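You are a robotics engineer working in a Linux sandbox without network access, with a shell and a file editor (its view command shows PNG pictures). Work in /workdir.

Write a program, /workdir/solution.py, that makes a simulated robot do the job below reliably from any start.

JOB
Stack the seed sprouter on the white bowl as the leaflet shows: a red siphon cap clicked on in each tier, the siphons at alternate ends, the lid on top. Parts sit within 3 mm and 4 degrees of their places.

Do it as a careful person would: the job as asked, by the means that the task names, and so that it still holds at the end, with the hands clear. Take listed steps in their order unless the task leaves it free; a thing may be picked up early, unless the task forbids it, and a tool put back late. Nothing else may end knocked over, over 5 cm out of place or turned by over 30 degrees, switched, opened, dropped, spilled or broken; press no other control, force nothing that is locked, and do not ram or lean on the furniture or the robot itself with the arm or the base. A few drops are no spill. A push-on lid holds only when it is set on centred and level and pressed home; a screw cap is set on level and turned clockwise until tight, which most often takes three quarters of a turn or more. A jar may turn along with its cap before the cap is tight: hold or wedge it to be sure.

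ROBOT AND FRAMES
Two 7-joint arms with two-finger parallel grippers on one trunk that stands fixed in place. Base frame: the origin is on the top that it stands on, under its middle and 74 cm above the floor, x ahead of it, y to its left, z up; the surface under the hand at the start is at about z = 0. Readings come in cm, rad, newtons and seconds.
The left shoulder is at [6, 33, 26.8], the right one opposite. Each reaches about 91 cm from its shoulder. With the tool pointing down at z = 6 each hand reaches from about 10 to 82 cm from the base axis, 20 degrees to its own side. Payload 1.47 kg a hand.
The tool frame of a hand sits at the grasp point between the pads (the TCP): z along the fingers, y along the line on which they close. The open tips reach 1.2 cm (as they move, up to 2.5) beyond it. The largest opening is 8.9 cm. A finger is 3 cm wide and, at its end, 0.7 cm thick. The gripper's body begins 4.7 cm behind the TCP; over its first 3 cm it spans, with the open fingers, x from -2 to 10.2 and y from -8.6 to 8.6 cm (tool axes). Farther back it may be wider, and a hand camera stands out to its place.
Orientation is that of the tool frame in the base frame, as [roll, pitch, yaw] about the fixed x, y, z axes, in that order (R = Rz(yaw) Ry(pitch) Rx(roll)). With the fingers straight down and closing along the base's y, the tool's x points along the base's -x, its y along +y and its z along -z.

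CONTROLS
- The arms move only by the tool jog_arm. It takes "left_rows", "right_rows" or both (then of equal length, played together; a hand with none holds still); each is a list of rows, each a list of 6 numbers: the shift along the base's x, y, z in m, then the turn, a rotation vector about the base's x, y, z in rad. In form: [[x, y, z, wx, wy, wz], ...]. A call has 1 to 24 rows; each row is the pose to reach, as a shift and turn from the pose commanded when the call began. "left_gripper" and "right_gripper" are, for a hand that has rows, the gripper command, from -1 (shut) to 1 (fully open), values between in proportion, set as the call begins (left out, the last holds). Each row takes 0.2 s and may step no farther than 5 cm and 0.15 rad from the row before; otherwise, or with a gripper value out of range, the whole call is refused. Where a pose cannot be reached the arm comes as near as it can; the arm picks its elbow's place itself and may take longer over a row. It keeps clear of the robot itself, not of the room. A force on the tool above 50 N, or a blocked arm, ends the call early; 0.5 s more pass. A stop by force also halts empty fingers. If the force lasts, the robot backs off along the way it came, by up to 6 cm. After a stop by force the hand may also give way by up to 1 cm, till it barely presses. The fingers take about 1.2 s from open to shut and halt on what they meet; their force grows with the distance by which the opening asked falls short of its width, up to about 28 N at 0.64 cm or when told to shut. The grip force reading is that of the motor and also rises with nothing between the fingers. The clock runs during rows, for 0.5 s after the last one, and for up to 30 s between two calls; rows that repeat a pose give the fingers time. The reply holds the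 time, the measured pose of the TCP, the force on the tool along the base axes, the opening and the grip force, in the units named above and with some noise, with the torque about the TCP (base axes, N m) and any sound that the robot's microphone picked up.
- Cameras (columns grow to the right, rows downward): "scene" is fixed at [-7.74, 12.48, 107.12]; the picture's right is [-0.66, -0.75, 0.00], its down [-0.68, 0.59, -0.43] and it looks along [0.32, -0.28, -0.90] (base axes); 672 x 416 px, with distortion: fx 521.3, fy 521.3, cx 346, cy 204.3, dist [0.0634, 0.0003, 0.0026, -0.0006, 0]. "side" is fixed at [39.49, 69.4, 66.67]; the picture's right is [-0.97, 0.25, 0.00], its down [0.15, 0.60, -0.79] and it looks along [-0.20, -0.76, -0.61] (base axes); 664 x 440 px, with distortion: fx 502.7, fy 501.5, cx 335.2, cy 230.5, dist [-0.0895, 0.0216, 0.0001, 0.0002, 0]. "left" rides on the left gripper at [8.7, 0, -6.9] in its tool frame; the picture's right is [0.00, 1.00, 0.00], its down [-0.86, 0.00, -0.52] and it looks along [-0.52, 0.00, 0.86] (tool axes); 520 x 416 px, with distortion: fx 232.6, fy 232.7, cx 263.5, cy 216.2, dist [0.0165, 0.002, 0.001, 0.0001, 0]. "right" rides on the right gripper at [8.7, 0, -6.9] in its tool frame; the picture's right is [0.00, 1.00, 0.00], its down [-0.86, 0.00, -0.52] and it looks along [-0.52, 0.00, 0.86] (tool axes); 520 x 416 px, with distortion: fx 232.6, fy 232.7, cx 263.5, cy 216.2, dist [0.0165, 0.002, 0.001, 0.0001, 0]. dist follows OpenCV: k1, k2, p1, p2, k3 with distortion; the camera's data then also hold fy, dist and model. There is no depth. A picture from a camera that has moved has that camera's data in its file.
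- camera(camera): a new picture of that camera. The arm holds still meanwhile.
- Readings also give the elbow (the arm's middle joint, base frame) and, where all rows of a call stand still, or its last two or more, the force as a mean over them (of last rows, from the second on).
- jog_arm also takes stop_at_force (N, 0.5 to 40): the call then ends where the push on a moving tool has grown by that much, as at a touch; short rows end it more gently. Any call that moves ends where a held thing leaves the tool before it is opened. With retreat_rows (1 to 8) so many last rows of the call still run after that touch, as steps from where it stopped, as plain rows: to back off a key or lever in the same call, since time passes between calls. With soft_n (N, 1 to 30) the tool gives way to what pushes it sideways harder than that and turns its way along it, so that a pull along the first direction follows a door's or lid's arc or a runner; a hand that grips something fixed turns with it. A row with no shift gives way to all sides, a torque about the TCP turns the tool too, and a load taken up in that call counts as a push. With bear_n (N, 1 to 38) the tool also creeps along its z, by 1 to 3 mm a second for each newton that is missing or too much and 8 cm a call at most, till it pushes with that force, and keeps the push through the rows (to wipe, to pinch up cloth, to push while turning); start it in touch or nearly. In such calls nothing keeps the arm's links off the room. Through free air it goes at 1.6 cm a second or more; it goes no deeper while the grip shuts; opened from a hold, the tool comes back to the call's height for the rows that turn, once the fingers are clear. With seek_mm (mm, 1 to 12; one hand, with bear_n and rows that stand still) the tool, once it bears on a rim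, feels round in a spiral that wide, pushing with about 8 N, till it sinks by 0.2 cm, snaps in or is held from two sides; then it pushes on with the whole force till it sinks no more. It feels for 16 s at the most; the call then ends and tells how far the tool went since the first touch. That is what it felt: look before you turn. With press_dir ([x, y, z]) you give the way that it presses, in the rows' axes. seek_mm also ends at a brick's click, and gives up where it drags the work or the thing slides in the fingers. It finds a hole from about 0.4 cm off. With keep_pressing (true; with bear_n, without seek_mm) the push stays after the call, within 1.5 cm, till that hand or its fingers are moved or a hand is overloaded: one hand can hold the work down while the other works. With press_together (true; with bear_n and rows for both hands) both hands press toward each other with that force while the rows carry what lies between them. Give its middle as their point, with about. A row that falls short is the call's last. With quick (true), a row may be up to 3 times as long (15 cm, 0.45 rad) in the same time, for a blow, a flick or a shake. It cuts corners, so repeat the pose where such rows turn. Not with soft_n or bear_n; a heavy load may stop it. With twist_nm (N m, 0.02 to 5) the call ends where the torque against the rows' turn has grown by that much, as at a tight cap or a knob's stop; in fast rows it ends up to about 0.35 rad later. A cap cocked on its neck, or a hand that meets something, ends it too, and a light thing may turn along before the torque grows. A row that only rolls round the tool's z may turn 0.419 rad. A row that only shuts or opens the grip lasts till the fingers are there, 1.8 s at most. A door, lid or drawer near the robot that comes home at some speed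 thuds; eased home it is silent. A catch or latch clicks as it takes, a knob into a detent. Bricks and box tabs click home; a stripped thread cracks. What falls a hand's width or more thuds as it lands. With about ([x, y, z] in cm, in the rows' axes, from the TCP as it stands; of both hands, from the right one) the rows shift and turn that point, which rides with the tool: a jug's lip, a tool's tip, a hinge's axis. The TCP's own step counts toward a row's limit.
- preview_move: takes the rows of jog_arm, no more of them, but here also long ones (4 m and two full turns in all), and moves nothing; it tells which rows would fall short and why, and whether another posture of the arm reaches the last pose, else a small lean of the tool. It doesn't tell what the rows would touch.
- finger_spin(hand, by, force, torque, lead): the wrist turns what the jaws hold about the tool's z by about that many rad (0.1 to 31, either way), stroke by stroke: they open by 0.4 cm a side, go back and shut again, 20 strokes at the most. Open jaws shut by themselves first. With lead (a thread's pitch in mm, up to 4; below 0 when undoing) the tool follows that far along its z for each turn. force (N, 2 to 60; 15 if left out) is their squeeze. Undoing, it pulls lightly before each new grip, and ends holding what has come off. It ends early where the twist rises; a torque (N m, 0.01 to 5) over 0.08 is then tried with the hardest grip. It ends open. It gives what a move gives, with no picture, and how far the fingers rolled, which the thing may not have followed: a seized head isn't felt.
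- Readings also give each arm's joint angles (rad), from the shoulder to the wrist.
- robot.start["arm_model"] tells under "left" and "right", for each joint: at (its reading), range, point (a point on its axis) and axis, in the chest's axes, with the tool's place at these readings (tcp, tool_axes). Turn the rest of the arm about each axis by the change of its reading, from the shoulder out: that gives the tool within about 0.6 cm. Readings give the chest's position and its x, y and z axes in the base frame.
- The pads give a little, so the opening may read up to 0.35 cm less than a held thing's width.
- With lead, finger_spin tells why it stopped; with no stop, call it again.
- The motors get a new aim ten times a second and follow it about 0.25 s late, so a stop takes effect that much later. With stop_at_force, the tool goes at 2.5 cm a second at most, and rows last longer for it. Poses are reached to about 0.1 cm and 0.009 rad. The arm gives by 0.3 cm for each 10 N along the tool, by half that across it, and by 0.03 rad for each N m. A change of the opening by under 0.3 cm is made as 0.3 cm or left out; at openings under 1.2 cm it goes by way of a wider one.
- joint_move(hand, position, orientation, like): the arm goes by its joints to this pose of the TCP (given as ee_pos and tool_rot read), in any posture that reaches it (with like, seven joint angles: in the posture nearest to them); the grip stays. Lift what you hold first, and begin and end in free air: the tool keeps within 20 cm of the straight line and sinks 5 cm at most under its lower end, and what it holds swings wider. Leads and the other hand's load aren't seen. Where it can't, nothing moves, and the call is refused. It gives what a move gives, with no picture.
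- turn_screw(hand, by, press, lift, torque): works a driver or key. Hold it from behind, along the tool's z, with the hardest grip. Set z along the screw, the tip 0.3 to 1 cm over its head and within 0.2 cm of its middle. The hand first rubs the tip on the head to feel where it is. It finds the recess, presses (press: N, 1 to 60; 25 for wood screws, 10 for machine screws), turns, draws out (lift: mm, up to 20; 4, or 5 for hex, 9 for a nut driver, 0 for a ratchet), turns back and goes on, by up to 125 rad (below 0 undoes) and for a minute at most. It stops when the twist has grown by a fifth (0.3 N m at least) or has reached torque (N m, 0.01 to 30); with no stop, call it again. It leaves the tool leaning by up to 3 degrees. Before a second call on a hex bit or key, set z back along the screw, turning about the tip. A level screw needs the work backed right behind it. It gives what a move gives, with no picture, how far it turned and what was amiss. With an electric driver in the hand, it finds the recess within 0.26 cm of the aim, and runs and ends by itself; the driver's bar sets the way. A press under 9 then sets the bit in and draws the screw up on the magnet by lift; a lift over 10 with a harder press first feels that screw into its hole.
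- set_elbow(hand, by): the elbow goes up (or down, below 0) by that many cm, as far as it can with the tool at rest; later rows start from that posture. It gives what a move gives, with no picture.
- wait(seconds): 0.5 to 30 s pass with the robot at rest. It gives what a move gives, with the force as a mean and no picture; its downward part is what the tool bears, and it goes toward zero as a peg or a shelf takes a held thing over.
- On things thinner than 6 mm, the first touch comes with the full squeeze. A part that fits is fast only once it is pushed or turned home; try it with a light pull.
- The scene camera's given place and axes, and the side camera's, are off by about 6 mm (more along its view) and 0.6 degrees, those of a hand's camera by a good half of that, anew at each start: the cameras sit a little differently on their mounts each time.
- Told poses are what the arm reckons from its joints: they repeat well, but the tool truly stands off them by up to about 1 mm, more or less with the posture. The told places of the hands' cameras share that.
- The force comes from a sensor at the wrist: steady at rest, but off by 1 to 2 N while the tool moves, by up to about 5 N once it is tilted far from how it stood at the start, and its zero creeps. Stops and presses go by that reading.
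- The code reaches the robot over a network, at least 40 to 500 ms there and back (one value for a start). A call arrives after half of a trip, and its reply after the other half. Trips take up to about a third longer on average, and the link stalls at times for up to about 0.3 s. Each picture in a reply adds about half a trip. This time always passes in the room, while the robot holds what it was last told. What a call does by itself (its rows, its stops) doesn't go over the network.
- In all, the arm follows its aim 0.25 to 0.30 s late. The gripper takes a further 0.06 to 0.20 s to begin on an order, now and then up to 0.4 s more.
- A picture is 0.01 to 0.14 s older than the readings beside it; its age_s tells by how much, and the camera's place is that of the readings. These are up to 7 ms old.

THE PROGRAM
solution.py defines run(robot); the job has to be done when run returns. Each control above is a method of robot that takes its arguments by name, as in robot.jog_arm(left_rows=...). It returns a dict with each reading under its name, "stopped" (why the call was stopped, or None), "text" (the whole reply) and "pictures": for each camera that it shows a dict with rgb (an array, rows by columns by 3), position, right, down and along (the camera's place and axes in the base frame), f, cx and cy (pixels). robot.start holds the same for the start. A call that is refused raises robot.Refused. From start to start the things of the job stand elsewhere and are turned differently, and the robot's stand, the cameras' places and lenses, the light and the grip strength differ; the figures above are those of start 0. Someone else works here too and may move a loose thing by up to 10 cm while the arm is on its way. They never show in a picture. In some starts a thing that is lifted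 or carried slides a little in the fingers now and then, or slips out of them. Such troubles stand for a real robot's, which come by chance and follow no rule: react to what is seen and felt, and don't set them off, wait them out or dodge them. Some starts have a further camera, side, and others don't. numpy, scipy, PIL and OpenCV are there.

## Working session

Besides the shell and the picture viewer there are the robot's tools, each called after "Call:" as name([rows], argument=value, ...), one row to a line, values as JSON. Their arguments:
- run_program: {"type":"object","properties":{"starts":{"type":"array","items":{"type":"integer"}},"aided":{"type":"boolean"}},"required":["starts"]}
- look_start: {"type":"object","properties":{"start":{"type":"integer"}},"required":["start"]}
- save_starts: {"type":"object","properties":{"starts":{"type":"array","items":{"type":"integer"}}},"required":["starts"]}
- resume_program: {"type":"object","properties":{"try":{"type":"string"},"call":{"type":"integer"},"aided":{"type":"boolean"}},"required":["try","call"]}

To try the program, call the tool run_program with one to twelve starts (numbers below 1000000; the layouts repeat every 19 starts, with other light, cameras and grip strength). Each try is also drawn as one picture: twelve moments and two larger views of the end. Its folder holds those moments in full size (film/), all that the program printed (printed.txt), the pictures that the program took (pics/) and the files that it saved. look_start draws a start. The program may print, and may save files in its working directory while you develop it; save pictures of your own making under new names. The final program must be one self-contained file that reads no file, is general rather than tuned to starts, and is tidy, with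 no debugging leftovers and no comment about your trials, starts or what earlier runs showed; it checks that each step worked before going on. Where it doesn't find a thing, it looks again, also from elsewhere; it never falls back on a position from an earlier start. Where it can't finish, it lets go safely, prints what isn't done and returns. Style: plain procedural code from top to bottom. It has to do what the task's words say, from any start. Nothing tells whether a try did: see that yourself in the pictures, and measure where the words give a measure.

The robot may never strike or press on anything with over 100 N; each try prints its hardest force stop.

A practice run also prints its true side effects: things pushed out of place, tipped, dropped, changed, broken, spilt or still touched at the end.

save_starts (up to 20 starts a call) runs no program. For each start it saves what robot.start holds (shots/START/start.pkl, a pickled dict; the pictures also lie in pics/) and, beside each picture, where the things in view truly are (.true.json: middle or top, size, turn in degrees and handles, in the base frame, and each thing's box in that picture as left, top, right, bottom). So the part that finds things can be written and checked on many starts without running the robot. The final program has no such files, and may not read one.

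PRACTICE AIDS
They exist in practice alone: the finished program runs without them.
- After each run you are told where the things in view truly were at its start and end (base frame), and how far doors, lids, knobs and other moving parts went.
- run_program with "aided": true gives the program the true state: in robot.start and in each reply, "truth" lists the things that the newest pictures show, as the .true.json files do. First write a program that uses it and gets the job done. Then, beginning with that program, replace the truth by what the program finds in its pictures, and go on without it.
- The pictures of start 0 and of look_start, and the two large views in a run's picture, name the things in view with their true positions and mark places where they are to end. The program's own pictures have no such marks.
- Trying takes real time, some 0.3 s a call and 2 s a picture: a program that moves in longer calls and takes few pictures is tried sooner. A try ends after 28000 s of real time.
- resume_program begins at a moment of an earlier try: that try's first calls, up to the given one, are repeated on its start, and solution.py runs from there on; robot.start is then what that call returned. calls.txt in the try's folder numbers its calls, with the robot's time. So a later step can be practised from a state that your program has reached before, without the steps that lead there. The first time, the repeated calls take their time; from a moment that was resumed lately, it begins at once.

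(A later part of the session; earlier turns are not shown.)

```bash
cd /workdir; cat src/c_vision.py src/d_look.py
```

```text
# ---------------------------------------------------------------- pictures

def placed(item, points):
    return points @ item["R"].T + item["p"]


def moved(item, change, frame=None):
    """The thing shifted and turned in its own frame, or in another one."""
    origin, axes = frame or (item["p"], item["R"])
    rotation = Rotation.from_rotvec(axes @ change[3:]).as_matrix()
    return {**item, "p": origin + axes @ change[:3] + rotation @ (item["p"] - origin), "R": rotation @ item["R"]}


def held(hand):
    """What a hand holds, in the base frame."""
    p, R = pose(hand)
    load = state["load"][hand]
    return thing(load["kind"], p + R @ load["p"], R @ load["R"])


def in_tool(p, R, item):
    return thing(item["kind"], (item["p"] - p) @ R, R.T @ item["R"])


def corners(kind):
    """Points whose hull is the thing; for all but a cap, the first ring of them is the rim."""
    if kind == "cap":
        angles = np.linspace(0, 2 * np.pi, 32, endpoint=False)
        rings = ((CAP_RADIUS, -CAP_HALF), (CAP_RADIUS, CAP_HALF - 0.12), (CAP_RADIUS - 0.12, CAP_HALF))
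        return np.vstack([np.c_[r * np.cos(angles), r * np.sin(angles), np.full(32, z)] for r, z in rings])
    if kind == "leaflet":
        side = ((-1, 0), (LEAFLET_DEPTH, 0), (LEAFLET_SLOPE + 2, LEAFLET_HEIGHT), (LEAFLET_SLOPE - 0.5, LEAFLET_HEIGHT))
        return np.array([(x, s * (LEAFLET_HALF + 1), z) for x, z in side for s in (-1, 1)])
    rings = ((0, 0), (0, FOOT - DEPTH[kind]), (WALL, -DEPTH[kind]))
    return np.vstack([np.c_[outline(inset), np.full(len(outline()), z)] for inset, z in rings])


def in_camera(view, points):
    camera = moved(view["told"], state["mount"][view["name"]])
    return (points - camera["p"]) @ camera["R"]


def eye(view):
    return moved(view["told"], state["mount"][view["name"]])["p"]


def project(view, points):
    v = in_camera(view, points)
    x, y = np.clip(np.moveaxis(v[..., :2] / np.maximum(v[..., 2:], 0.05), -1, 0), -30, 30)
    k1, k2, p1, p2, k3 = view["dist"]
    r2 = np.minimum(x * x + y * y, 2.5)
    gain = 1 + r2 * (k1 + r2 * (k2 + r2 * k3))
    bent = [x * gain + 2 * p1 * x * y + p2 * (r2 + 2 * x * x), y * gain + p1 * (r2 + 2 * y * y) + 2 * p2 * x * y]
    return np.stack(bent, -1) * view["focal"] + view["centre"]


def ray(view, pixel):
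    K = np.array([[view["focal"][0], 0, view["centre"][0]], [0, view["focal"][1], view["centre"][1]], [0, 0, 1]])
    flat = cv2.undistortPoints(np.array([[pixel]], float), K, view["dist"])[0, 0]
    return unit(moved(view["told"], state["mount"][view["name"]])["R"] @ np.r_[flat, 1])


def sample(image, pixels):
    return map_coordinates(image, [pixels[..., 1], pixels[..., 0]], order=1, output=np.float32)


def cover(view, mask, points):
    """Blank out what lies behind the hull of these points."""
    ahead = points[in_camera(view, points)[:, 2] > 0.5]
    if len(ahead) >= 3:
        cv2.fillConvexPoly(mask, cv2.convexHull(project(view, ahead).round().astype(np.int32)), 0)


def past_hand(view, hand):
    """1 where the camera's own hand is not in the way."""
    mask = np.zeros(view["shape"], np.float32)
    mask[3:-3, 3:-3] = 1
    p, R = pose(hand)
    inner, tip = opening(hand) / 2, tip_reach(opening(hand))
    finger = ((-0.05, tip + 0.12), (0.8, tip + 0.12), (1.55, tip - 2), (1.7, tip - 4), (-0.05, -4.7))
    link = ((1.9, tip - 4.0), (4.6 - inner / 4, -4.7), (0, -4.7))
    for part in (finger, link):
        for side in (-1, 1):
            cover(view, mask, np.array([(x, side * (inner + y), z) for x in (-1.6, 1.6) for y, z in part]) @ R.T + p)
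    cover(view, mask, np.array([(x, y, z) for x in (-3.0, 3.2) for y in (-6, 6) for z in (-4.55, -7)]) @ R.T + p)
    return mask


def past_robot(view, hand):
    """1 where no part of the robot is in the way."""
    mask = view["near"].copy()
    star = unit(np.array([v for v in np.ndindex(3, 3, 3) if v != (1, 1, 1)]) - 1.0)
    for centre, radius in zip(POST_BALLS[:, :3], POST_BALLS[:, 3]):
        cover(view, mask, centre + radius * star)
    for arm in HANDS:
        centres, radii, _, links = robot_balls(arm, joints(arm), opening(arm))
        for centre, radius, link in zip(centres[0], radii, links):
            if arm != hand or link <= 2:
                cover(view, mask, centre + (radius + 0.5) * star)
    return mask


def take_picture(name):
    """A picture with maps of how green, white and red it is when set against the table's wood."""
    call("wait", seconds=0.5)
    return read_picture(name, call("camera", camera=name)["pictures"][name])


def read_picture(name, shot):
    p, R = pose(name)
    told = thing("camera", p + R @ CAMERA_PLACE, R @ np.c_[[0, 1, 0], CAMERA_DOWN, CAMERA_ALONG])
    view = {"name": name, "told": told, "shape": shot["rgb"].shape[:2],
            "focal": np.array([shot["f"], shot.get("fy", shot["f"])]), "centre": np.array([shot["cx"], shot["cy"]]),
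            "dist": np.array(shot.get("dist", np.zeros(5)), float)}
    view["near"] = past_hand(view, name)
    view["free"] = past_robot(view, name)
    rgb = cv2.GaussianBlur(np.asarray(shot["rgb"], np.float32), (0, 0), 0.7)
    if name not in state["wood"]:
        pixels = project(view, ground_grid(10, 60, -45, 50, 1.0, 0.0))
        colours = np.stack([sample(rgb[..., k], pixels) for k in range(3)], -1)[sample(view["free"], pixels) > 0.5]
        colours = (colours + 1) / (colours[:, :1] + 1)
        warm = colours[(colours[:, 1] < 0.97) & (colours[:, 1] > 0.55)]
        state["wood"][name] = np.median(warm[warm[:, 2] <= np.percentile(warm[:, 2], 75)], axis=0)
    r, g, b = np.moveaxis(rgb / state["wood"][name], -1, 0)
    plain = 0.68 * r + 0.32 * b
    view["bright"] = r
    view["blue"] = np.log((b + 6) / (r + 6))
    view["amount"] = {"green": g - plain, "white": b - r, "red": (r - g) / np.sqrt(r + g + 20)}
    green = np.clip((np.log((g + 6) / (plain + 6)) - 0.08) / 0.2, 0, 1)
    view["share"] = {"green": green, "white": np.clip((view["blue"] - 0.06) / 0.2, 0, 1) * (1 - green),
                     "red": np.clip((np.log((r + 6) / (g + 6)) - 0.1) / 0.4, 0, 1)}
    return view


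def hide(view, items):
    """The same picture with these things blanked out."""
    mask = view["free"].copy()
    for item in items:
        if item is not None:
            cover(view, mask, placed(item, corners(item["kind"]) * 1.04))
    return {**view, "free": mask}


def ground_grid(x0, x1, y0, y1, cell, z):
    y, x = np.meshgrid(np.arange(y0, y1, cell), np.arange(x0, x1, cell))
    return np.stack([x, y, np.full(x.shape, z)], -1)


def from_above(views, colour, grid):
    """How much of a colour the points of a grid show (0.5 where no picture has them), and which are seen."""
    total, weight = np.zeros((2,) + grid.shape[:-1], np.float32)
    for view in views:
        pixels = project(view, grid)
        steep = np.abs(unit(grid - eye(view))[..., 2]) ** 12 * (sample(view["free"], pixels) > 0.99)
        total += steep * sample(view["share"][colour], pixels)
        weight += steep
    return np.where(weight > 0, total / (weight + 1e-20), 0.5).astype(np.float32), weight > 0


# ---------------------------------------------------------------- fitting outlines

def hull_points(view, item, local):
    """Points of a thing evenly along the outline that these corners make in a picture, and the outline's normals."""
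    v = in_camera(view, placed(item, local))
    flat = v[:, :2] / np.maximum(v[:, 2:], 0.5)
    a = cv2.convexHull(flat.astype(np.float32), returnPoints=False)[:, 0]
    b = np.roll(a, -1)
    length = np.linalg.norm(flat[b] - flat[a], axis=1)
    ends = np.cumsum(length)
    along = np.linspace(0, ends[-1], 48 if item["kind"] == "cap" else 180, endpoint=False)
    k = np.searchsorted(ends, along, side="right")
    share = ((ends[k] - along) / length[k] / v[a[k], 2])[:, None]
    share /= share + ((along - ends[k] + length[k]) / length[k] / v[b[k], 2])[:, None]
    return local[b[k]] + share * (local[a[k]] - local[b[k]]), unit(flat[b[k]] - flat[a[k]])[:, ::-1] * [1, -1]


def contour(view, item, rim_only):
    """Where a thing's colour ends in a picture; a tier's glossy wall shows no green at a grazing angle."""
    local = corners(item["kind"])
    if item["kind"] == "cap":
        points, normals = hull_points(view, item, local)
        use = (points[:, 2] < 0.1 - CAP_HALF) | (not rim_only)
        return points[use], normals[use]
    rim, low = hull_points(view, item, local[:len(outline())]), hull_points(view, item, local)
    points, normals = np.vstack([rim[0], low[0]]), np.vstack([rim[1], low[1]])
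    outward = unit(np.sign(points) * np.maximum(np.abs(points) - [HALF_LENGTH - CORNER, HALF_WIDTH - CORNER, 9], 0))
    facing = (unit((eye(view) - item["p"]) @ item["R"] - points) * outward).sum(1)
    grazing, plain = (0.17, 0.32) if item["kind"] == "tier" else (0.0, -0.1)
    use = np.where(np.arange(len(points)) < len(rim[0]), facing < grazing,
                   (facing > plain) & (points[:, 2] < -1e-6) & (not rim_only))
    return points[use], normals[use]


def edge_points(view, item, reach, rim_only):
    """Where a thing's outline runs in a picture: its own points, their pixels and normals, and how many were sought."""
    points, normals = contour(view, item, rim_only)
    pixels = project(view, placed(item, points))
    use = (sample(view["free"], pixels + 3 * normals) > 0.99) & (sample(view["free"], pixels - 3 * normals) > 0.99)
    points, pixels, normals = points[use], pixels[use], normals[use]
    steps = np.arange(-reach - 4, reach + 4.1, 0.25)
    across = pixels[:, None] + steps[:, None] * normals[:, None]
    colour = COLOUR[item["kind"]]
    share = sample(view["share"][colour], across)
    profile = share if reach > 2 else sample(view["amount"][colour], across)
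    fall = -gaussian_filter1d(profile, 3, axis=1, order=1)
    fall *= (sample(view["free"], across) > 0.99) * (1 - 0.4 * (steps / reach) ** 2 * (reach > 2))
    best = fall[:, 16:-16].argmax(1) + 16
    rows = np.arange(len(best))
    before, peak, after = fall[rows, best - 1], fall[rows, best], fall[rows, best + 1]
    offset = steps[best] + 0.125 * np.clip((after - before) / np.maximum(2 * peak - before - after, 1e-6), -1, 1)
    good = (share[rows, best - 8] - share[rows, best + 12] > 0.25) & (peak >= np.maximum(before, after))
    return points[good], (pixels + offset[:, None] * normals)[good], normals[good], len(points)


def edge_errors(view, item, edges):
    points, pixels, normals, _ = edges
    return ((project(view, placed(item, points)) - pixels) * normals).sum(1)


def softened(errors, scale):
    """Errors far over the scale count less and less."""
    return np.sign(errors) * scale * np.sqrt(np.log1p((errors / scale) ** 2))


def fit(views, item, doubt, reaches=(12, 6, 3, 2, 2), rim_only=False, frame=None):
    """Lay a thing's outline on the pictures' edges; doubt tells how far each of its six freedoms may be off.

    The result also holds the share of the outline that was found, and how well that fixes its place.
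    """
    doubt = np.array(doubt, float)
    blur = BLUR * (2.4 if item["kind"] == "cap" else 1)
    change = np.zeros(7)        # the seventh is how far blur and shade shift all edges outward

    def errors(x):
        now = moved(item, x[:6] * doubt, frame)
        return np.concatenate([edge_errors(view, now, e) + blur * x[6] for view, e in zip(views, edges)])

    for reach in reaches:
        edges = [edge_points(view, moved(item, change[:6] * doubt, frame), reach, rim_only) for view in views]
        solution = least_squares(lambda x: np.r_[softened(errors(x), max(0.6, reach / 3)), x], change, max_nfev=25)
        change = solution.x
    left = np.abs(errors(change))
    J = solution.jac[:-7, :6][left < 1]
    spread = np.sqrt(np.diag(np.linalg.inv(J.T @ J + np.eye(6)))) * doubt
    return {**moved(item, change[:6] * doubt, frame), "found": (left < 1).sum() / max(sum(e[3] for e in edges), 8 if item["kind"] == "cap" else 20),
            "error": np.minimum(np.r_[left, np.abs(change)], 2).mean(), "spread": np.linalg.norm(spread[:3]), "edges": edges}


def best_change(view, item, changes, frame, rim_only):
    """Of these changes, the one that best lays a thing's outline on the edge of its colour."""
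    points, normals = contour(view, item, rim_only)
    pixels = project(view, np.array([placed(moved(item, change, frame), points) for change in changes]))
    share, score = view["share"][COLOUR[item["kind"]]], 0.0
    for width in (2, 4) if item["kind"] == "cap" else (3, 8):
        inner, outer = pixels - width * normals, pixels + width * normals
        score += (sample(share, inner) - sample(share, outer)) * sample(view["free"], inner) * sample(view["free"], outer)
    return changes[score.sum(1).argmax()]


def fit_mount(hand, bowl, sightings):
    """Correct a hand camera's told place from the bowl's rim in several pictures.

    Gives the bowl as it then stands, and whether all the pictures agree.
    """
    bowl = thing("bowl", [*bowl["p"][:2], BOWL_HEIGHT], turn("z", yaw_of(bowl["R"])))

    def errors(x):
        state["mount"][hand] = x[:6] * MOUNT_DOUBT
        now = moved(bowl, x[7:13] * STANDING["bowl"])
        return [edge_errors(view, {**now, "p": now["p"] + ARM_DOUBT * off}, edges) + BLUR * x[6]
                for (view, edges), off in zip(sightings, x[13:].reshape(-1, 3))]

    x = np.zeros(13 + 3 * len(sightings))
    for scale in (8.0, 0.8):
        x = least_squares(lambda x: np.r_[softened(np.concatenate(errors(x)), scale), x], x, max_nfev=30).x
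    left = np.array([np.median(np.abs(e)) for e in errors(x)])
    log("   mount", hand, state["mount"][hand][:3], np.degrees(state["mount"][hand][3:]), "bias", BLUR * x[6], left, moved(bowl, x[7:13] * STANDING["bowl"])["p"], "arm", np.abs(x[13:]).max() * ARM_DOUBT)
    return moved(bowl, x[7:13] * STANDING["bowl"]), left.max() < 0.7 and np.abs(x[13:]).max() < 6


# ---------------------------------------------------------------- finding things

def find_trays(views, kind, height, box, count):
    """The best places for a bowl, tier or lid within a box (x0, x1, y0, y1), each with its score."""
    cell = 0.4
    grid = ground_grid(box[0] - 10, box[1] + 10, box[2] - 10, box[3] + 10, cell, height - (1.5 if kind == "tier" else 0))
    image = from_above(views, COLOUR[kind], grid)[0]
    stamp = ground_grid(-10.4, 10.5, -10.4, 10.5, cell, 0.0)
    if kind == "tier":
        glare = from_above(views, "white", grid)[0]
        bonus = np.minimum(cv2.blur(image, (25, 25)) - 0.5, 0)
        image = np.maximum(image, np.minimum(image + glare, 0.7))
    else:
        green, seen = from_above(views, "green", grid + UP * (1.0 if kind == "lid" else -2.0))
        knob = np.minimum(cv2.dilate(cv2.blur(green * seen, (3, 3)), np.ones((7, 7))), 0.8)
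        bonus = 0.6 * (knob - 0.8 if kind == "lid" else -knob)
    yaws = np.arange(0, 180, 6)
    scores = []
    for yaw in yaws:
        d = across_outline(stamp @ turn("z", yaw))
        inner, outer = (d < -0.2) & (d > -2.5), (d > 0.2) & (d < 1.6)
< truncated lines 302-405 >
...        return 0.0
        image = np.log(sample(view["bright"], pixels) + 10)
        side, strips = np.abs(patch[0, :, 1]), image.mean(0)
        ribs = np.abs(strips - gaussian_filter1d(strips, 3))[(side > 1.4) & (side < 3)].mean()
        marks.append(np.log((np.abs(image[4:] - image[:-4])[:, side < 1.0].mean() + 1e-3) / (ribs + 1e-3)))
    log("   spigot", marks[0] - marks[1])
    return marks[0] - marks[1]


def dot_votes(view, bowl):
    """Above 0 where the picture shows that the bowl's blue dot is on its -y wall, below 0 for the reverse."""
    angles = np.linspace(0, 2 * np.pi, 12, endpoint=False)
    for side in (-1, 1):
        middle = np.array([0.0, side * HALF_WIDTH, -BOWL_HEIGHT / 2])
        disc = middle + 0.55 * np.c_[np.cos(angles), np.zeros(12), np.sin(angles)]
        pixels = project(view, placed(bowl, np.array([disc, disc + [2.3, 0, 0], disc - [2.3, 0, 0]])))
        facing = unit(eye(view) - placed(bowl, middle)) @ bowl["R"][:, 1] * side
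        if facing > 0.25 and sample(view["free"], pixels).min() > 0.99:
            blue = sample(view["blue"], pixels).mean(1)
            log("   dot side", side, "facing", facing, blue[0] - blue[1:].mean())
            return -side * np.clip((blue[0] - blue[1:].mean() - 0.12) / 0.1, -1, 1)
    return 0.0
# ---------------------------------------------------------------- looking about

def busy_penalty(hand):
    """It is worth a little to go on with the arm that is at work."""
    return 0.6 * (np.abs(joints(hand) - PARKED).max() < 0.2)


def aim(target, eyes, hands=HANDS, most=22.0):
    """A plan to put a hand camera at one of these (cost, place), with the target well in its picture."""
    options = []
    for cost, place in eyes:
        sight = unit(target - place)
        for lean in (CAMERA_SLANT, 12.0, -8.0):
            for yaw in range(0, 360, 30):
                R = tool_axes(yaw, lean)
                off = np.degrees(np.arccos(min(1.0, sight @ R @ CAMERA_ALONG)))
                if off < most and sight @ R @ CAMERA_DOWN < 0.15:
                    options.append({"cost": cost + off / 50, "route": [(place - R @ CAMERA_PLACE, R)]})
    return cheapest(choose(hand, [{**option, "cost": option["cost"] + busy_penalty(hand)} for option in options],
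                           WIDE, floor=SAFE_HEIGHT + 0.4) for hand in hands)


def look(plan):
    if not (plan and travel(plan)):
        return None
    set_gap(plan["hand"], WIDE)
    return take_picture(plan["hand"])


def look_down(target, height, hands=HANDS):
    eyes = [(np.hypot(x, y) / 3 + up / 5, target + [x, y, height + up])
            for x, y in ((0, 0), (3, 0), (0, 3), (0, -3), (7, 0)) for up in (0, 4)]
    return look(aim(target, eyes, hands))


def nearer_hand(item):
    return "left" if item["p"][1] > 0 else "right"


def box_round(item, reach):
    x, y, _ = item["p"]
    return x - reach, x + reach, y - reach, y + reach


def same_way(item, like):
    """These things look the same after half a turn: take the way round that is nearer to the known one."""
    return item if item["R"][:, 0] @ like["R"][:, 0] > 0 else {**item, "R": item["R"] @ turn("z", 180)}


def well_seen(item, share=0.6):
    return item is not None and item["found"] > share and item["spread"] < 0.25


def stack_top():
    return stack_parts()[-1]


def note_stack(top):
    yaw = yaw_of(top["R"]) + 180 * max(state["level"] - 1, 0)
    state["bowl"] = thing("bowl", top["p"] - UP * TIER_RISE * state["level"], turn("z", yaw))
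    if state["level"] == 0 or np.linalg.norm(top["p"][:2] - state["plumb"]) > 0.5:
        state["plumb"] = top["p"][:2]


def find_stack(view):
    """Measure the stack's top rim anew; someone may have shifted it."""
    top = stack_top()
    doubt = (1, 1, 0.1, 0.003, 0.003, 0.1)
    seen = fit([view], top, doubt, rim_only=True)
    if not well_seen(seen, 0.75):
        view = hide(view, [state["leaflet"]])
        rough = find_trays([view], top["kind"], top["p"][2], box_round(top, 12), 1)[0]
        again = fit([view], same_way(rough, top), doubt, rim_only=True)
        seen = again if again["found"] > seen["found"] else seen
    log("   stack", seen["p"], yaw_of(seen["R"]), "shift", seen["p"] - top["p"], "found", seen["found"], seen["spread"], "tilt", tilt_of(seen["R"]), off_truth(seen))
    if not well_seen(seen, 0.55) or abs(seen["p"][2] - top["p"][2]) > 0.5:
        return False
    note_stack(seen)
    return True


def look_at_stack():
    """A picture from above in which the stack was found, or None."""
    for height in (18, 23, 30):
        view = look_down(stack_top()["p"], height)
        if view and find_stack(view):
            return view
    return None


def extra_views():
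    """Pictures from over the corners and the middle of the table."""
    views = []
    for x, y in ((22, 40), (45, 45), (33, 0), (14, -14), (24, state["side"] + 14), (48, state["side"] + 16)):
        views.append(look_down(np.array([x, y, 0.0]), 34))
    return [view for view in views if view]


def survey(thorough=False):
    """Find roughly all that is not stacked yet; tells whether all of it was found."""
    views = extra_views() if thorough else []
    for hand in sorted(HANDS, key=busy_penalty) * 2:
        go_to(hand, LOOKOUT)
    for hand in HANDS:
        set_gap(hand, WIDE)
        views.append(take_picture(hand))
    if state["leaflet"] is None:
        state["leaflet"] = find_leaflet(views)
        state["side"], state["end"] = find_table_ends(views)
        if state["leaflet"] is not None:
            state["front"] = state["leaflet"]["p"][0] + LEAFLET_DEPTH
    views = [hide(view, [state["leaflet"]]) for view in views]
    table = (6, state["front"] - 5, state["side"] + 3, state["end"] - 3)
    lid = find_trays(views, "lid", BOARD + DEPTH["lid"], table, 1)[0]
    state["lid"] = lid if lid["score"] > 0.55 else None
    if state["level"] == 0 and state["astray"] is None:
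        bowl = find_trays([hide(view, [state["lid"]]) for view in views], "bowl", BOWL_HEIGHT, table, 1)[0]
        if bowl["score"] > 0.5 and (state["bowl"] is None or np.linalg.norm(bowl["p"] - state["bowl"]["p"]) > 3):
            state["bowl"] = same_way(bowl, state["bowl"] or bowl)
    others = [hide(view, stack_parts() + [state["lid"]]) for view in views]
    tiers = find_trays(others, "tier", BOARD + DEPTH["tier"], table, 5)
    taken = [item["p"] for item in stack_parts() + [state["lid"]] if item is not None] + list(SHOULDER.values())
    state["tiers"] = [tier for tier in tiers if tier["score"] > 0.42
                      and all(np.linalg.norm((tier["p"] - p)[:2]) > 6 for p in taken)][:3 - state["level"]]
    state["caps"] = []
    for view in sorted(views, key=lambda view: eye(view)[1]):
        for spot in red_spots(hide(view, stack_parts()), 1.5):
            x, y, _ = spot["p"]
            known = [cap for cap in state["caps"] if cap["source"] is not view]
            if -12 < x < state["front"] + 3 and state["side"] - 3 < y < state["end"] + 1:
                if all(np.linalg.norm(cap["p"] - spot["p"]) > 3 for cap in known):
                    state["caps"].append({**thing("cap", spot["p"], np.eye(3)), "source": view})
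    log("survey", *[(t["kind"], t["p"], round(t["score"], 2)) for t in [lid] + tiers], "caps", [c["p"] for c in state["caps"]], "bowl", state["bowl"] and state["bowl"]["p"], state["side"], state["end"])
    return all_found()


def all_found():
    loose = len(state["tiers"]) + len(state["caps"]) + (state["lid"] is not None) + (state["astray"] is not None)
    return state["bowl"] is not None and loose + state["level"] + state["clicked"] + state["capped"] >= 7


def bowl_views(hand):
    """Where to look at the bowl from: near and far, off the picture's middle, and from both long sides."""
    bowl = state["bowl"]
    outward = yaw_of(np.c_[bowl["p"] - SHOULDER[hand]])
    views = []
    for yaw, aside, height in ((130, 0, 17), (0, 11, 24), (0, -11, 24), (-130, 0, 19)):
        options = []
        for swing in (0, 20, -20, 40, -40):
            for lean in (CAMERA_SLANT, 18.0):
                R = tool_axes(outward + yaw + swing, lean)
                place = bowl["p"] + UP * height + aside * R[:, 1]
                options.append({"cost": abs(swing) / 40 + (lean < 20), "route": [(place - R @ CAMERA_PLACE, R)]})
        views.append(options)
    for side in (90, -90):
        options = []
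        for swing in (0, 15, -15, 30, -30):
            for slant in (44, 36):
                R = tool_axes(yaw_of(bowl["R"]) + side + swing, CAMERA_SLANT - slant)
                route = [(bowl["p"] - R @ (22 * CAMERA_ALONG + CAMERA_PLACE), R)]
                options.append({"cost": abs(swing) / 30 + (slant < 40), "route": route})
        views.insert(1 if (yaw_of(bowl["R"]) + side - outward) % 360 < 180 else -1, options)
    return views


def calibrate(hand):
    """Learn how the hand's camera really sits, from the bowl; also see on which side the bowl's blue dot is."""
    sightings, plans = [], bowl_views(hand)
    for options in plans:
        view = look(choose(hand, options, WIDE, floor=SAFE_HEIGHT + 0.4))
        if view is None:
            continue
        view = hide(view, [state["leaflet"], state["lid"]])
        rough = same_way(find_trays([view], "bowl", BOWL_HEIGHT, box_round(state["bowl"], 12), 1)[0], state["bowl"])
        seen = fit([view], rough, (2, 2, 1, 0.02, 0.02, 0.2), rim_only=True)
        log("   bowl", seen["p"], yaw_of(seen["R"]), rough["score"], seen["found"], seen["spread"])
        if rough["score"] > 0.4 and np.linalg.norm((rough["p"] - state["bowl"]["p"])[:2]) > 3:
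            state["bowl"] = rough
            return False
        if well_seen(seen):
            sightings.append((view, seen["edges"][0]))
    if len(sightings) < 4:
        return False
    bowl, agree = fit_mount(hand, state["bowl"], sightings)
    if not agree:
        state["mount"][hand] = np.zeros(6)
        return False
    state["dot"] += sum(dot_votes(view, bowl) for view, _ in sightings)
    note_stack(bowl)
    return True


def measure_tray(view, item):
    """A loose tier or the lid in a near picture, wherever it now stands."""
    kind = item["kind"]
    masked = hide(view, [other for other in obstacles([item]) if other["kind"] in ("leaflet", "bowl")])
    seen = fit([view], item, STANDING[kind])
    if not well_seen(seen, 0.8):
        for rough in find_trays([masked], kind, item["p"][2], box_round(item, 12), 2):
            taken = any(np.linalg.norm((rough["p"] - o["p"])[:2]) < 4 for o in obstacles([item]) if o["kind"] == kind)
            for doubt in (STANDING[kind], (3, 3, 3, 0.3, 0.3, 0.3)) if rough["score"] > 0.35 and not taken else ():
                again = fit([view], same_way(rough, item), doubt, (20, 12, 6, 3, 2, 2))
                seen = again if again["found"] > seen["found"] + 0.05 else seen
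    log("  ", kind, seen["p"], yaw_of(seen["R"]), "tilt", tilt_of(seen["R"]), "shift", seen["p"] - item["p"], "found", seen["found"], seen["spread"], off_truth(seen))
    if not well_seen(seen):
        return None
    shift = np.linalg.norm((seen["p"] - item["p"])[:2])
    item.update(p=seen["p"], R=seen["R"])
    return shift


def inspect_tray(item):
    """Look at a loose tier or the lid from straight above; of a tier, also see at which end its spigot is."""
    votes = 0.0
    for height in (18, 21, 16, 24):
        view = look_down(item["p"], height, [nearer_hand(item)]) or look_down(item["p"], height)
        shift = measure_tray(view, item) if view else None
        if shift is None or shift > 2.5:
            continue
        votes += spigot_votes(view, item) if item["kind"] == "tier" else 9.0
        if abs(votes) > 1.5:
            item["R"] = item["R"] @ turn("z", 0 if votes > 0 else 180)
            return True
    return False


def nearest_spot(view, cap, reach=12.0):
    """The red spot that is this cap, and none of the others."""
    others = [c for c in state["caps"] if c is not cap]
    spots = red_spots(hide(view, [state["leaflet"]]), cap["p"][2])
    if state["clicked"] == state["level"] or cap["p"][2] < BOWL_HEIGHT:
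        spots = [s for s in spots if all(sample(hide(view, stack_parts())["free"], s["pixel"][None]) > 0)]
    spots = [s for s in spots if np.linalg.norm(s["p"] - cap["p"]) < min(
        [reach] + [max(d, 12 * (d > 2.5)) for d in (np.linalg.norm((s["p"] - c["p"])[:2]) for c in others)])]
    return min(spots, key=lambda spot: np.linalg.norm(spot["p"] - cap["p"]), default=None)


def cap_eyes(cap, views, ends):
    """Places to see a cap from: in free sight, well apart from the earlier ones and, if asked, facing an end."""
    eyes = []
    blocking = obstacles([cap])
    for slant in (0, 20, 35, 48):
        for heading in range(0, 360, 30) if slant else (0,):
            way = turn("z", heading) @ turn("y", slant) @ UP
            line = cap["p"] + np.linspace(1.5, 16, 20)[:, None] * way
            nearest = min([np.degrees(np.arccos(min(1, way @ unit(eye(view) - cap["p"])))) for view in views] + [40])
            room = min([distance_to(item, line).min() for item in blocking] + [1.6])
            facing = abs(way @ cap["R"][:, 2]) if ends else 1.0
            if room > 0.4 and nearest > 18 and facing > 0.45:
                cost = (40 - nearest) / 12 + 2.5 * (1.6 - room) + (0 if views else slant / 30) + 8 * max(0.72 - facing, 0)
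                eyes += [(cost, cap["p"] + 19 * way), (cost + 0.5, cap["p"] + 23 * way)]
    return eyes


def inspect_cap(cap, hands=HANDS):
    """Look at a cap from several sides till its place and axis are known; also try to see which end is open."""
    views, spots, known = [], [], False
    for _ in range(7):
        plan = aim(cap["p"], cap_eyes(cap, views, known), [views[0]["name"]] if views else hands)
        if known and (plan is None or plan["cost"] > 6 or len(views) > 3):
            break
        if plan is None and views:
            hands, views, spots = [other(views[0]["name"])], [], []
            continue
        view = look(plan)
        if view is None:
            continue
        spot = nearest_spot(view, cap)
        if spot is None:
            return False
        if np.linalg.norm(spot["p"] - cap["p"]) > 2.5:
            views, spots, known = [], [], False
            cap["p"] = spot["p"]
            continue
        views, spots = views + [view], spots + [spot]
        if len(views) == 1:
            cap["p"] = spot["p"]
            continue
        seen = fit_cap(views[-3:], spots[-3:])
        log("   cap", seen["p"], seen["R"][:, 2], "found", seen["found"], seen["spread"], off_truth(seen))
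        known = well_seen(seen, 0.7) and seen["p"][2] > 0.3
        if not known:
            views, spots = views[-1:], spots[-1:]
            continue
        votes = sum(hole_votes(view, seen) for view in views)
        cap.update(p=seen["p"], R=seen["R"] @ turn("x", 0 if votes >= 0 else 180), sure=abs(votes) >= 0.8)
        if cap["sure"]:
            break
    return known
```

```bash
cd /workdir; cat src/e_handle.py
```

```text
# ---------------------------------------------------------------- taking and putting down

def holding(hand):
    load = state["load"][hand]
    return load is not None and HELD_GAP[load["kind"]][0] < opening(hand) < HELD_GAP[load["kind"]][1]


def tool_for(item, load):
    """The tool pose at which a thing that sits so in the hand has this pose."""
    R = item["R"] @ load["R"].T
    return item["p"] - R @ load["p"], R


def grip(item, p, R, gap, cost=0.0):
    """The option of taking a thing at this tool pose; one that is like a failed grip costs more."""
    for place, axes, blocked_at in state["failed"]:
        if np.linalg.norm(place - item["p"]) < 2.0:
            alike = abs(axes[:, 1] @ R[:, 1]) > 0.9
            if blocked_at is None:
                cost += alike * (1.0 + 1.5 * (angle_between(axes, R) < 15))
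            elif lowest(p, R, gap) < blocked_at + 0.05:
                cost += 2.0 + 2.0 * alike
    load = in_tool(p, R, item)
    return {"cost": cost, "load": load, "gap": gap, "route": [(p, R), hover_over(p, R, gap, load)]}


def forget(item):
    state["tiers"] = [tier for tier in state["tiers"] if tier is not item]
    state["caps"] = [cap for cap in state["caps"] if cap is not item]
    state["lid"] = None if state["lid"] is item else state["lid"]


def squared(load):
    """How a thing sits in the hand once the pads have drawn it to their middle and turned it flat to them."""
    R = load["R"]
    if load["kind"] == "tier":
        k = np.abs(R[1, :2]).argmax()
        normal = R[:, k] * np.sign(R[1, k])
        touched, twist = -np.sign(load["p"][1]) * normal * ([HALF_LENGTH, HALF_WIDTH][k] - WALL / 2), np.cross(normal, [0, 1, 0])
    else:
        touched = R[:, 2] * (load["kind"] == "lid")
        twist = np.cross(R[:, 2], unit(R[:, 2] * ([0, 1, 0] if abs(R[1, 2]) > 0.7 else [1, 0, 1])))
    rotation = Rotation.from_rotvec(twist).as_matrix()
    return thing(load["kind"], (load["p"] + touched) * [1, 0, 1] - rotation @ touched, rotation @ R)


def firmness(middle, axis):
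    """How well the pads cover a cap with this middle and axis in the tool frame, from 0 to 1."""
    points = middle[..., None, :] + np.linspace(-CAP_HALF, CAP_HALF, 23)[:, None] * axis
    by_ends = 0.5 * (abs(axis[1]) > 0.7)
    depth = np.minimum(PAD_HALF - np.abs(points[..., 0]), tip_reach(2 * CAP_RADIUS) + by_ends - points[..., 2])
    return np.clip(depth / 0.4, 0, 1).mean(-1)


def take(item, plan):
    """From the pose over a thing: go down, shut the fingers on it and lift it."""
    hand = plan["hand"]
    p, R = tool_for(item, plan["load"])
    over = np.r_[p[:2], pose(hand)[0][2]]
    short = lower(hand, p, R) if settle(hand, over, R) else 9.0
    now = in_tool(*pose(hand), item)
    blocked = short > 0.3 and not (item["kind"] == "cap" and short < 1.2 and firmness(now["p"], now["R"][:, 2]) > 0.14)
    blocked_at = lowest(*pose(hand), opening(hand)) if blocked else None
    if short > 0.08:
        rise(hand, 0.1)
    if not blocked:
        set_gap(hand, 0)
        state["load"][hand] = squared(in_tool(*pose(hand), item))
        log("   shut", opening(hand), force(hand), state["load"][hand]["p"])
    if holding(hand):
        forget(item)
        state["taken"] = item
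        if not (rise(hand, 1.0, pace=0.3) or jog(hand, over, pace=1.2)) and holding(hand):
            return True
    else:
        state["failed"].append((item["p"], R, blocked_at))
    return False


def clicked():
    return "snap" in state["heard"] or "click" in state["heard"]


def press(hand, newtons):
    """Press down harder and harder, easing off any side load, till a click is heard or this force is reached."""
    zero, way = force(hand), [np.zeros(3)]
    for _ in range(16):
        push = force(hand) - zero
        if clicked() or push[2] > newtons - 1:
            break
        shift = np.r_[np.clip(0.02 * push[:2], -0.15, 0.15), -np.clip(0.03 * (newtons - push[2]), 0.06, 0.2)]
        if call("jog_arm", **{hand + "_rows": [np.r_[shift / 100, 0, 0, 0].tolist()] * 2})["stopped"]:
            return
        way.append(way[-1] + shift)
        log("   press", pose(hand)[0], force(hand), state["heard"])
    call("jog_arm", **{hand + "_rows": [np.r_[(step - way[-1]) / 100, 0, 0, 0].tolist() for step in way[::-1]]})


def let_go(hand):
    """Open the fingers a little and draw them straight up."""
    state["load"][hand] = None
    set_gap(hand, max(opening(hand) + 1.0, OPEN_GAP["tier"]))
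    rise(hand, 3.5, pace=1.0)


def free_places(kind):
    """The places where tiers or the lid once stood, and where there is room for such a thing now."""
    points = corners(kind) * [1, 1, 0] * (2.5 if kind == "cap" else 1) + UP
    return [place for place in state["places"] if (kind != "cap" or place["kind"] == "tier")
            and all(distance_to(item, placed(place, points)).min() > 0.2 for item in obstacles())]


def put_back(hand):
    """Set down what a hand still holds, as it stood before, on a free place."""
    load = state["load"][hand]
    if holding(hand):
        come_clear(hand)
        options = []
        for place in free_places(load["kind"]):
            for yaw in range(0, 360, 30 if load["kind"] == "cap" else 180):
                if load["kind"] == "cap":
                    R = turn("z", yaw) @ state["taken"]["R"]
                    goal = thing("cap", place["p"] + UP * cap_height(R[2, 2]), R)
                else:
                    goal = thing(load["kind"], place["p"] + UP * DEPTH[load["kind"]], place["R"] @ turn("z", yaw))
                p, R = tool_for(goal, load)
                options.append({"cost": np.linalg.norm(p - pose(hand)[0]) / 30,
                                "route": [(p, R), hover_over(p, R, opening(hand), load)]})
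        plan = choose(hand, options, opening(hand), load)
        if plan:
            travel(plan)
        for _ in range(8):
            p, R = pose(hand)
            if not holding(hand) or jog(hand, p - UP * 4, pace=0.2, stop_at_force=3.5):
                break
    if load is not None:
        let_go(hand)


def check_load(hand, view):
    """See how the held thing sits in the fingers now; it may have slid.

    Of a cap, one picture cannot tell which way it slid, so one that did counts as not held well.
    """
    item, frame = held(hand), pose(hand)
    kind = item["kind"]
    doubt = np.array(SLIDE[kind])
    view = hide({**view, "free": view["near"]}, [state["leaflet"]] * (kind == "lid"))
    seen = fit([view], item, doubt, (6, 3, 2, 2), kind == "cap", frame)
    if kind == "cap":
        log("   cap in hand", in_tool(*frame, seen)["p"] - state["load"][hand]["p"], "found", seen["found"], off_truth(item))
        return seen["found"] > 0.5 and np.linalg.norm(seen["p"] - item["p"]) < 0.3
    if seen["found"] < 0.85:
        slides = [np.array([x, 0, z, 0, pitch, 0]) for x in np.arange(-1.6, 1.7, 0.2) for z in np.arange(-0.6, 1.7, 0.3)
                  for pitch in np.arange(-0.21, 0.22, 0.035)]
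        again = fit([view], moved(item, best_change(view, item, slides, frame, False), frame), doubt, frame=frame)
        seen = again if again["found"] > seen["found"] + 0.05 else seen
    log("   in hand", in_tool(*frame, seen)["p"], "shift", in_tool(*frame, seen)["p"] - state["load"][hand]["p"], "turn", np.degrees(Rotation.from_matrix(frame[1].T @ seen["R"] @ item["R"].T @ frame[1]).as_rotvec()), "found", seen["found"], seen["spread"], off_truth(seen))
    if well_seen(seen):
        state["load"][hand] = in_tool(*frame, seen)
    return well_seen(seen)


def look_pose(R, load):
    """Where, with these tool axes, the camera sees the stack's rim past what the hand holds."""
    top = stack_top()
    ahead, aside = unit(R[:, 0] * [1, 1, 0]), unit(R[:, 1] * [1, 1, 0])
    length, width = np.abs(np.array([ahead, aside]) @ top["R"][:, :2]) @ [HALF_LENGTH, HALF_WIDTH]
    offset = {"tier": (length - 1.5) * ahead + (width - 1.5) * np.sign(load["p"][1]) * aside + UP * 15,
              "cap": (length - 1.5) * ahead + UP * 15, "lid": 2.0 * ahead + UP * 21}[load["kind"]]
    return top["p"] + offset - R @ CAMERA_PLACE, R


def seats(kind):
    """The ways in which the next thing of this kind may sit on the stack."""
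    top = stack_top()
    if kind == "tier":
        return [tier_seat(state["level"])]
    if kind == "lid":
        return [thing("lid", top["p"] + UP * LID_PLATE, top["R"] @ turn("z", yaw)) for yaw in (0, 180)]
    return [thing("cap", placed(top, SPIGOT + UP * CAP_HALF), top["R"] @ turn("z", yaw)) for yaw in range(0, 360, 15)]


def seat_options(load):
    """Routes from a seat on the stack up to the pose for looking at it, for a thing that sits so in the hand."""
    options = []
    for way, seat in enumerate(seats(load["kind"])):
        p, R = tool_for(seat, load)
        askew = abs(R[:, 1] @ stack_top()["R"][:, 0]) if load["kind"] == "cap" else 0.0
        if askew < 0.3:
            options.append({"cost": 4 * askew, "way": way, "route": [(p, R), (p + UP * 4, R), look_pose(R, load)]})
    return options


def bring_to_stack(hand):
    """Carry the held thing to just over its seat, measuring both on the way; gives the seat, or None."""
    load = state["load"][hand]
    for _ in range(3):
        plan = choose(hand, seat_options(load), opening(hand), spare=stack_parts())
        before = stack_top()["p"]
        if not (plan and travel(plan) and holding(hand) and find_stack(hide(take_picture(hand), [held(hand)]))):
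            return None
        if np.linalg.norm(stack_top()["p"] - before) < 1.5:
            break
    seat = seats(load["kind"])[plan["way"]]
    for _ in range(3):
        p, R = tool_for(seat, state["load"][hand])
        over = p + UP * (4.2 if load["kind"] == "cap" else 2.6)
        if jog(hand, np.r_[p[:2], max(pose(hand)[0][2] - 2, over[2])], R, pace=1.2) or not settle(hand, over, R):
            return None
        if not (holding(hand) and check_load(hand, take_picture(hand))):
            return None
        if np.linalg.norm(tool_for(seat, state["load"][hand])[0] - p) < 0.3:
            return seat
    return None


# ---------------------------------------------------------------- tiers and lid

def tray_grips(item):
    """Ways to hold the lid by its knob, or to pinch a tier's wall.

    Best is a long side, 2 cm behind its middle: then the camera looks down inside the front wall and sees a clean rim.
    """
    if item["kind"] == "lid":
        local = [(abs(swing) / 10, UP * (tip_reach(2 * KNOB_RADIUS) + 0.35), yaw + swing)
                 for yaw in (90, -90) for swing in (0, 15, -15)]
    else:
        z = tip_reach(WALL) - 2.0
        local = [(cost, [-ahead * way, side * (HALF_WIDTH - WALL / 2), z], 90 - 90 * way)
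                 for ahead, cost in ((2, 0), (4, 1.5), (0, 2), (-2, 2), (-4, 3)) for side in (1, -1) for way in (1, -1)]
        local += [(3.5, [WALL / 2 - HALF_LENGTH, 0, z], yaw) for yaw in (90, -90)]
    return [grip(item, placed(item, np.array(p)), item["R"] @ tool_axes(yaw), OPEN_GAP[item["kind"]], cost)
            for cost, p, yaw in local]


def tray_plan(item, hand):
    """The best grip with which this hand can both take a tier or the lid and seat it."""
    options = tray_grips(item)
    onward = [(k, seat["route"]) for k, option in enumerate(options) for seat in seat_options(option["load"])]
    costs = best_postures(hand, [route for _, route in onward], 1.0, None, stack_parts(), -0.5)[0]
    for k, option in enumerate(options):
        option["cost"] += busy_penalty(hand) + min(cost for (owner, _), cost in zip(onward, costs) if owner == k)
    return choose(hand, [option for option in options if option["cost"] < np.inf], OPEN_GAP[item["kind"]], spare=[item])


def take_tray(item):
    """Pick up a tier or the lid, unless it has been moved since it was inspected; gives the hand that holds it."""
    for _ in range(3):
        plan = cheapest(tray_plan(item, hand) for hand in HANDS) if inspect_tray(item) else None
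        log("  grip", plan and (plan["hand"], plan["cost"], plan["load"]["p"], plan["posture"]))
        if plan is None or not travel(plan):
            break
        set_gap(plan["hand"], plan["gap"])
        before = dict(item)
        shift = measure_tray(take_picture(plan["hand"]), item)
        if shift is not None and shift < 0.5 and angle_between(item["R"], before["R"]) < 4:
            item.update(before)
            if tilt_of(item["R"]) < 2 and item["p"][2] < BOARD + DEPTH[item["kind"]] + 0.5:
                state["places"].append({**item, "p": item["p"] - UP * DEPTH[item["kind"]]})
            return plan["hand"] if take(item, plan) else None
    return None


def nest(hand):
    """Lower the held tier or lid till its foot is inside the rim below, and let go of it.

    The foot has a little play, which is used to keep the stack plumb over the bowl.
    """
    for nudge in ((0, 0), (0, 0), (0.12, 0.1), (-0.12, -0.1), (0.12, -0.1), (-0.12, 0.1)):
        seat = bring_to_stack(hand)
        if seat is None:
            return False
        seat["p"][:2] += np.clip(0.6 * (state["plumb"] - seat["p"][:2]), -0.06, 0.06)
        p, R = tool_for(moved(seat, np.r_[nudge, np.zeros(4)]), state["load"][hand])
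        settle(hand, p + UP * 1.3, R)
        short = lower(hand, p - UP * 0.4, R) - 0.4
        log("  nest", short, state["read"][hand + "_ft_torque"])
        if not holding(hand):
            return False
        if -0.3 < short < 0.33:
            let_go(hand)
            return True
        rise(hand, 3.0)
    return False


def on_stack(kind, view):
    """The tier or lid that lies on the stack, if one does, and whether it is seated there."""
    seat = seats(kind)[0]
    seen = fit([view], seat, (1, 1, 0.5, 0.05, 0.05, 0.1), rim_only=True)
    if not well_seen(seen, 0.8):
        rough = find_trays([view], kind, seat["p"][2], box_round(seat, 7), 1)[0]
        again = fit([view], same_way(rough, seat), (2, 2, 1.5, 0.2, 0.2, 0.2), (20, 12, 6, 3, 2, 2))
        seen = again if again["found"] > seen["found"] + 0.05 else seen
    off = in_tool(seat["p"], seat["R"], seen)
    log("  on stack", kind, off["p"], "yaw", yaw_of(off["R"]), "tilt", tilt_of(seen["R"]), "found", seen["found"], seen["spread"], off_truth(seen))
    if not well_seen(seen) or off["p"][2] < -2.0:
        return None, False
    seated = abs(off["p"][2]) < 0.25 and tilt_of(seen["R"]) < 1.6 and np.linalg.norm(off["p"][:2]) < 1.0
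    return seen, seated and (kind == "lid" or spigot_votes(view, seen) > -1)


def check_top(kind, hands=HANDS):
    """Look whether the next tier, or the lid, sits on the stack as it should; one that lies askew is noted as loose."""
    view = look_down(seats(kind)[0]["p"], 18, hands) or look_down(seats(kind)[0]["p"], 18)
    seen, seated = on_stack(kind, view) if view else (None, False)
    state["astray"] = None if seated else seen
    if view and seen is None:
        find_stack(view)
    if seated and kind == "tier":
        state["level"] += 1
        note_stack(seen)
    return seated


def stack_tier(attempt):
    """Stack the next tier; the one nearest to the caps goes first, which makes room for handling them."""
    caps = np.mean([cap["p"] for cap in state["caps"]] or [np.zeros(3)], axis=0)
    tiers = sorted(state["tiers"], key=lambda tier: np.linalg.norm(tier["p"] - caps))
    hand = take_tray(state["astray"] or tiers[attempt // 2 % len(tiers)]) if tiers else None
    return hand is not None and nest(hand) and check_top("tier", [hand])


def close_lid(attempt):
    hand = take_tray(state["lid"]) if state["lid"] else None
    return hand is not None and nest(hand) and check_top("lid", [hand])
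```

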